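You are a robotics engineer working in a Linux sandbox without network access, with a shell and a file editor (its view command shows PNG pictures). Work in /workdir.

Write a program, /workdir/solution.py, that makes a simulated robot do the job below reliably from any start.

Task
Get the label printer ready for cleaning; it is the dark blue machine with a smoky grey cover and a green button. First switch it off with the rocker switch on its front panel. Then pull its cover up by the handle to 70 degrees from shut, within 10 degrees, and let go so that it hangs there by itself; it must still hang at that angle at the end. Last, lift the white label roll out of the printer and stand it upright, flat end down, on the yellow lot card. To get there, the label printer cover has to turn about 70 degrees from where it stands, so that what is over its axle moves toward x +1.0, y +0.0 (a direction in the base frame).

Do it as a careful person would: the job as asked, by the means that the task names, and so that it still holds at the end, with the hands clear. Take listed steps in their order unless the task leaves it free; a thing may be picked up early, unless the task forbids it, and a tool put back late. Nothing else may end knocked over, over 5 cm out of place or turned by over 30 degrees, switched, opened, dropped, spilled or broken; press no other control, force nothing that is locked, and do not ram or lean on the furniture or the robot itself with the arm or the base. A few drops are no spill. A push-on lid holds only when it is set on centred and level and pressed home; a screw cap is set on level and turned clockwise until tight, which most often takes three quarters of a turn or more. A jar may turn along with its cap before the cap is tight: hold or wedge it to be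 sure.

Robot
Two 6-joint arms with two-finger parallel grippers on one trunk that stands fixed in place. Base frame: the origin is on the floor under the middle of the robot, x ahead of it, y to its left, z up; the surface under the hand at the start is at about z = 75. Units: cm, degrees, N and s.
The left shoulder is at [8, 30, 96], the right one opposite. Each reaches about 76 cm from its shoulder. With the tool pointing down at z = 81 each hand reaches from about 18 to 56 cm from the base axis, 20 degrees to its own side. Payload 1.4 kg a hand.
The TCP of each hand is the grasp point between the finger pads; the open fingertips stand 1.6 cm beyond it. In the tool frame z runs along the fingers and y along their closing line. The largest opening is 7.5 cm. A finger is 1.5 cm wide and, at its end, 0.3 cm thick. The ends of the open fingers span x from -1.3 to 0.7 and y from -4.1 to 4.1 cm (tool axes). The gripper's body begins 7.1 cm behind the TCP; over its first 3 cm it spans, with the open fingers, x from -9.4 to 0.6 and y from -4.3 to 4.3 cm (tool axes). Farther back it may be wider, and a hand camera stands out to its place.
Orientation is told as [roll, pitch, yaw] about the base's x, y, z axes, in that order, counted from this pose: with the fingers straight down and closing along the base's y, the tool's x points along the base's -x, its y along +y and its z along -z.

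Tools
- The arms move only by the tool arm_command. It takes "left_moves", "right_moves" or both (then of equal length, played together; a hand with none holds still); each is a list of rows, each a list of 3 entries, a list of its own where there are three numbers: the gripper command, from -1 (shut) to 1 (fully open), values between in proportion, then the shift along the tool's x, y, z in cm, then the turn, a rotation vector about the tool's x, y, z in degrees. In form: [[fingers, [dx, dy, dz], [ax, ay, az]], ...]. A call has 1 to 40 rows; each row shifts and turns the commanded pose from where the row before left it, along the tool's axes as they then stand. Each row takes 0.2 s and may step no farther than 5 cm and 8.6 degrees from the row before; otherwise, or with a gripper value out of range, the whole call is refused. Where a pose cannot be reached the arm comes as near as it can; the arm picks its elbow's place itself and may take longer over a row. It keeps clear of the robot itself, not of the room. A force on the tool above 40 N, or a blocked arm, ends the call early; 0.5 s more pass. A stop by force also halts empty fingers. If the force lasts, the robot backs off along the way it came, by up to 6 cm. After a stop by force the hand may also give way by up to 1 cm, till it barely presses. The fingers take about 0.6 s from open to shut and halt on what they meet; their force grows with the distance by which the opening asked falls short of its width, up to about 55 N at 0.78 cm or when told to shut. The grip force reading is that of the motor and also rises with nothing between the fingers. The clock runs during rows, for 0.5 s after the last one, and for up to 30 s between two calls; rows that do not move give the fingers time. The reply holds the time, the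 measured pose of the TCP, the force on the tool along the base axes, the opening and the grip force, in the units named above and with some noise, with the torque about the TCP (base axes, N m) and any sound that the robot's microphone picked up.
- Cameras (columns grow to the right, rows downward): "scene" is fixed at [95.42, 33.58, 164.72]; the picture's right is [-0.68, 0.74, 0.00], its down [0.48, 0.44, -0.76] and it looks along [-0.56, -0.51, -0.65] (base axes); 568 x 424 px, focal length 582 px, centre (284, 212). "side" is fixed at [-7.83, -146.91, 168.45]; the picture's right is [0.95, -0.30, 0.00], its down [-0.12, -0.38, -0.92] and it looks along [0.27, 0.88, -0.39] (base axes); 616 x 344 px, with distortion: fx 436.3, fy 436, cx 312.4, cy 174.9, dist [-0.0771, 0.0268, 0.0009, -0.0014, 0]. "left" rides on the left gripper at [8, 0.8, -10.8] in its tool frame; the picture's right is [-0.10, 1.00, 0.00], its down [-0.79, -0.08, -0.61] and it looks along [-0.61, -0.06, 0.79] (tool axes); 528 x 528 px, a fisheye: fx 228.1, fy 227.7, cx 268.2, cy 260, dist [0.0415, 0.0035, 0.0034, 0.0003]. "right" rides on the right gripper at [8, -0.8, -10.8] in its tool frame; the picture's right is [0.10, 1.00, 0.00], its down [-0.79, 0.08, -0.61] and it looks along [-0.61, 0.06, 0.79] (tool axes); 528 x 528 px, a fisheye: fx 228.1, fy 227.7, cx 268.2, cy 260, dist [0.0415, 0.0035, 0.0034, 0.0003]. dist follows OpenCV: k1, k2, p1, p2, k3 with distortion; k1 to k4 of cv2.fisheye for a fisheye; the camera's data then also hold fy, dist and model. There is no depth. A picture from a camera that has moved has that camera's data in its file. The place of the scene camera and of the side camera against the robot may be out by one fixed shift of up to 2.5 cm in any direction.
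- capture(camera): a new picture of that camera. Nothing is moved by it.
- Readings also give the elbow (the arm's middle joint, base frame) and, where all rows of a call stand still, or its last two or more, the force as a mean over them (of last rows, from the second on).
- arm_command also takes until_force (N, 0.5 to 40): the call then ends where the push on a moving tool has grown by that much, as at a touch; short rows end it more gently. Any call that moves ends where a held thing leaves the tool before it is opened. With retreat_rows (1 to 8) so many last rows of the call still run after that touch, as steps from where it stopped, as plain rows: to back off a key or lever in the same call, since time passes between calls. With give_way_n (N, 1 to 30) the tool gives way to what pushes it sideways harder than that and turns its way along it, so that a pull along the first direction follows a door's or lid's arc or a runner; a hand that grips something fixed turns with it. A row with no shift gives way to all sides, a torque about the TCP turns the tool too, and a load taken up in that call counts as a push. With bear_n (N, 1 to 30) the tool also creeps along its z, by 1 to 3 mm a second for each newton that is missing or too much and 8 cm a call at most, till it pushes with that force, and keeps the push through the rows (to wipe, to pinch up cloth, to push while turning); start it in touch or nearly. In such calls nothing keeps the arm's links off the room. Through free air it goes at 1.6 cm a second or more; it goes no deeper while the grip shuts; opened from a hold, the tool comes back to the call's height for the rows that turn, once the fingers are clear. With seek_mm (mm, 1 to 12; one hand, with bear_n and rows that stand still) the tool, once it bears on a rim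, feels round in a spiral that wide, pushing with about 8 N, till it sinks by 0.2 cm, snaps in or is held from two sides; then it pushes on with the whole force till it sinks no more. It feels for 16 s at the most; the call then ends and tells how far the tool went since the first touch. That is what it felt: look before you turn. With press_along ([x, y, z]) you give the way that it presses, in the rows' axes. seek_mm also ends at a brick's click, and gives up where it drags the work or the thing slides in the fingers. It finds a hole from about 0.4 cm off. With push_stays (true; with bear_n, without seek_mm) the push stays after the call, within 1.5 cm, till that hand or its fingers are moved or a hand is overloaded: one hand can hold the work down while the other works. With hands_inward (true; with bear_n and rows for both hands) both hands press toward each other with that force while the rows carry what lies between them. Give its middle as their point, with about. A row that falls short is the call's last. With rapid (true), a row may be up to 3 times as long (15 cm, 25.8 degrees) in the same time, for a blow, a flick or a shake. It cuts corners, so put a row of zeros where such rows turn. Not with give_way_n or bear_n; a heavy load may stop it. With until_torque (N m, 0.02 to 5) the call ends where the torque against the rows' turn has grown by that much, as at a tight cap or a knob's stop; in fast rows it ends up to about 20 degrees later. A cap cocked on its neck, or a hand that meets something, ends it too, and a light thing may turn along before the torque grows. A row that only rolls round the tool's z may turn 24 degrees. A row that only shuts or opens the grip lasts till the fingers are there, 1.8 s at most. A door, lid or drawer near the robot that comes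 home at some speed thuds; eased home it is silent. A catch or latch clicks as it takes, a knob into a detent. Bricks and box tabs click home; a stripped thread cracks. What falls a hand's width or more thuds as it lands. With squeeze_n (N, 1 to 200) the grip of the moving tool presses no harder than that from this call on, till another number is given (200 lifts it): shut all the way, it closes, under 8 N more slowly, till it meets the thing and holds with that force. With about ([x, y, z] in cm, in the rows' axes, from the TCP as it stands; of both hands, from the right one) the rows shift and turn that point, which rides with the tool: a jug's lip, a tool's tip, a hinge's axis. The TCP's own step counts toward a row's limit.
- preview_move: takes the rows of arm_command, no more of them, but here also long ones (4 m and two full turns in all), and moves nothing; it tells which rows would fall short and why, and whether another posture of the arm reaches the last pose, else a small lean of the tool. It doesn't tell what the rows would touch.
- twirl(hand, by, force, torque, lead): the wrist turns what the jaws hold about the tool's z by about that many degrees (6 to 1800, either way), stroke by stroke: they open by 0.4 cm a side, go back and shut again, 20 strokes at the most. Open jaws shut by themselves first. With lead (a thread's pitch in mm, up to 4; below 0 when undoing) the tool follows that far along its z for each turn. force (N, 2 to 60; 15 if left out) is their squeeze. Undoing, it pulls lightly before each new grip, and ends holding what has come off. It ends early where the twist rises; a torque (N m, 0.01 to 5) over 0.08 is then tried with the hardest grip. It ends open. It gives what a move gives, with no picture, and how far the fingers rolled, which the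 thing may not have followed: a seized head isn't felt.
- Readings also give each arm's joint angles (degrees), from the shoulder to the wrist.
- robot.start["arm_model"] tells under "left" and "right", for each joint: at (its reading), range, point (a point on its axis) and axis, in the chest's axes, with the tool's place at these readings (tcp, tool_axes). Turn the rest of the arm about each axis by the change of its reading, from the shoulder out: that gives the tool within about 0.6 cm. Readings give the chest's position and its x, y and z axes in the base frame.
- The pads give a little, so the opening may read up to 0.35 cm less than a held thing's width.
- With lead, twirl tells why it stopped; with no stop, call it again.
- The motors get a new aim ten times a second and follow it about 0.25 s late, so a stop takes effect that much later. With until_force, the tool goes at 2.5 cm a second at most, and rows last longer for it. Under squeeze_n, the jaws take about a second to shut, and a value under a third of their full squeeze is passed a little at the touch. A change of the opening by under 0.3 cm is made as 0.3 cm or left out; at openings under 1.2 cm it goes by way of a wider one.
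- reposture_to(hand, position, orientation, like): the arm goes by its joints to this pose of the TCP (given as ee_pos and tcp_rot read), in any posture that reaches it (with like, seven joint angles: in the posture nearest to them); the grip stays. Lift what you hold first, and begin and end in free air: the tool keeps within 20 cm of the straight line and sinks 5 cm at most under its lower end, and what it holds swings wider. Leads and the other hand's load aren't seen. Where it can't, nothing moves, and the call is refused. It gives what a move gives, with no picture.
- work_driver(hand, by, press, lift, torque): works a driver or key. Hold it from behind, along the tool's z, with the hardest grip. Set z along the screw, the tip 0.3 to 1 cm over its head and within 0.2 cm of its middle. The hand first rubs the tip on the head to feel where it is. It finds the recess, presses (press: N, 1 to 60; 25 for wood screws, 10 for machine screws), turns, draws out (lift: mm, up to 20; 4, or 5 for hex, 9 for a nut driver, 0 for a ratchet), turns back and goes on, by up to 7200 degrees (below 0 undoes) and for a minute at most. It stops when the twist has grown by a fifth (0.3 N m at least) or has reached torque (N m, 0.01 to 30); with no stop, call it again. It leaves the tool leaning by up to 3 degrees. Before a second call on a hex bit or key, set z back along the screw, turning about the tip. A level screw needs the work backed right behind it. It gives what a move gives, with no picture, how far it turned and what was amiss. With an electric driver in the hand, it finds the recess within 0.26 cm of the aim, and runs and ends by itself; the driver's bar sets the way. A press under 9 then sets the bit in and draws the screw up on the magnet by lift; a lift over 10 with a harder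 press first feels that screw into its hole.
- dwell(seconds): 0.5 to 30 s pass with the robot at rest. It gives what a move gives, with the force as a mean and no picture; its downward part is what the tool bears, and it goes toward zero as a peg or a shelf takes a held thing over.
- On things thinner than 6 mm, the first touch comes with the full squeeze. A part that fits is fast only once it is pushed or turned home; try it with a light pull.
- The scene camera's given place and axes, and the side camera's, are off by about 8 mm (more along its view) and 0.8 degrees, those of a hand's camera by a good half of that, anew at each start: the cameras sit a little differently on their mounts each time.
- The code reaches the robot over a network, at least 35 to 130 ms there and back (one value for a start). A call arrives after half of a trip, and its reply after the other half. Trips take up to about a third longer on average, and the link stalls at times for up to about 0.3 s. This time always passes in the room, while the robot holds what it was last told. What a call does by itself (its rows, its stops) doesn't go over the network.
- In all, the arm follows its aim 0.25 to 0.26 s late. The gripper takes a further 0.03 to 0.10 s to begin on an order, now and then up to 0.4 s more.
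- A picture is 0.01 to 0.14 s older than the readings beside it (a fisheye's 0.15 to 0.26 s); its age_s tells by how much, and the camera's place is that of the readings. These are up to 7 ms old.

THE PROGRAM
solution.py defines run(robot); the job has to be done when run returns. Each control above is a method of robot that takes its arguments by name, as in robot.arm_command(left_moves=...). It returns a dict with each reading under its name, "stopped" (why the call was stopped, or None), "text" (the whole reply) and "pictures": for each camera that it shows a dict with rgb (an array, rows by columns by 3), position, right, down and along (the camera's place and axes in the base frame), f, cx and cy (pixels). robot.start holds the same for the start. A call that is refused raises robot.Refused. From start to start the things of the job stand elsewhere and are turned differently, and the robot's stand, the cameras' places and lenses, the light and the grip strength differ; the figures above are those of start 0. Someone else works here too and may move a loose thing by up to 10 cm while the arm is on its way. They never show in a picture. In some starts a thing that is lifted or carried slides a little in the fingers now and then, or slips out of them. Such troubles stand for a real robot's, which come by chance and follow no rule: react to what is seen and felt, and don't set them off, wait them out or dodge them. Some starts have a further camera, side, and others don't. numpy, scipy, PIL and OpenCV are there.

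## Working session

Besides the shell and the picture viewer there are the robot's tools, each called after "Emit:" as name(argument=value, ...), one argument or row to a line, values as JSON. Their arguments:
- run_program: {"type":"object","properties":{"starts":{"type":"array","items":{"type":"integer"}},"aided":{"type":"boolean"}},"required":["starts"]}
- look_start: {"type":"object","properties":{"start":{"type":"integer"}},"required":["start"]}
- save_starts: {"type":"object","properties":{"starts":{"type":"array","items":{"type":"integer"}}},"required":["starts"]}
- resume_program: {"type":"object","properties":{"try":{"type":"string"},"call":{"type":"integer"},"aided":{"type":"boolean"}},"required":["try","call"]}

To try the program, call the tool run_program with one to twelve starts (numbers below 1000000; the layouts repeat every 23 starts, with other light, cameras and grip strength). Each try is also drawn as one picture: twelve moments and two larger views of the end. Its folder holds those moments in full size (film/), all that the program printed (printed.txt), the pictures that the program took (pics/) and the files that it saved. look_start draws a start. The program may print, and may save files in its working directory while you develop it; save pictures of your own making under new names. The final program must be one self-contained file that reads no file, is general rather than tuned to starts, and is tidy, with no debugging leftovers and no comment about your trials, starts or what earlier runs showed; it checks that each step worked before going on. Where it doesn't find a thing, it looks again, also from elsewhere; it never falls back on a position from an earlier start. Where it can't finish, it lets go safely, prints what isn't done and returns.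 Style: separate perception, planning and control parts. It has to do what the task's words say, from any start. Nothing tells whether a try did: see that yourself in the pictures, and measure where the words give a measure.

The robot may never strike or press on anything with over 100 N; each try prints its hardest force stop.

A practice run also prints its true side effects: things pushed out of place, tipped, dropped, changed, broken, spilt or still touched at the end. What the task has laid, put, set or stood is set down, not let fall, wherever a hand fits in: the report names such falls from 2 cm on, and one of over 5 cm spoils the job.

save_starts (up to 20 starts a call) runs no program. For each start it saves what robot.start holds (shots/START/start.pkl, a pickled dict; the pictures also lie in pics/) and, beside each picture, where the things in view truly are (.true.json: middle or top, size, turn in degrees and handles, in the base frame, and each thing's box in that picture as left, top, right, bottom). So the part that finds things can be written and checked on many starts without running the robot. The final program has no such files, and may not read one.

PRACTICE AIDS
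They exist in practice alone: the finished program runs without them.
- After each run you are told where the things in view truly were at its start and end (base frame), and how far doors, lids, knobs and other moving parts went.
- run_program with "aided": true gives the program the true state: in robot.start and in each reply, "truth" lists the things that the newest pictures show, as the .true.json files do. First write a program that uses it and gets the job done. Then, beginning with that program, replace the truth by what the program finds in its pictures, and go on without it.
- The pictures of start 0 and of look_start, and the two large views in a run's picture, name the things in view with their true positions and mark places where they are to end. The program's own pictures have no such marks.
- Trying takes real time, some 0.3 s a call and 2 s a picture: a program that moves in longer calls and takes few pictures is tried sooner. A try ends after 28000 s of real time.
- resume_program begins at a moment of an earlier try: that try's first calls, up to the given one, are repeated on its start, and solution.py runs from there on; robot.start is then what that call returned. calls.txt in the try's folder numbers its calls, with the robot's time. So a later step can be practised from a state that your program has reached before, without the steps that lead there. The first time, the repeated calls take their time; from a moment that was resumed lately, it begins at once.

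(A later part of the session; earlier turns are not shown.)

View /workdir/runs/042_start1050/pics/134_right.png

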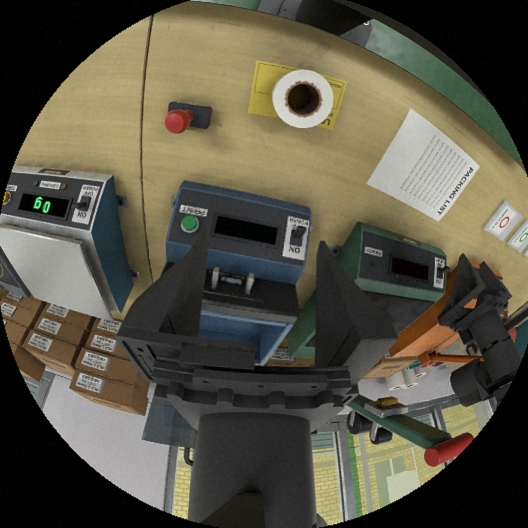

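```bash
cd /workdir && md5sum solution.py keep/v2.py && ls runs/042_start1050 runs/042_start1050/pics | tail -40 && cat runs/042_start1050/printed.txt | tail -20
```

```text
b23b8ccea48662510e0dd306983cf43a  solution.py
b23b8ccea48662510e0dd306983cf43a  keep/v2.py
printed.txt
solution.py

runs/042_start1050/pics:
000_left.json
000_left.png
000_right.json
000_right.png
000_scene.json
000_scene.png
000_side.json
000_side.png
003_right.json
003_right.png
007_right.json
007_right.png
009_right.json
009_right.png
012_right.json
012_right.png
026_right.json
026_right.png
030_right.json
030_right.png
032_right.json
032_right.png
086_right.json
086_right.png
088_right.json
088_right.png
091_right.json
091_right.png
093_right.json
093_right.png
111_right.json
111_right.png
134_right.json
134_right.png
136_right.json
136_right.png
The printer is off, its cover hangs at 70 degrees and the roll stands on the lot card.
```

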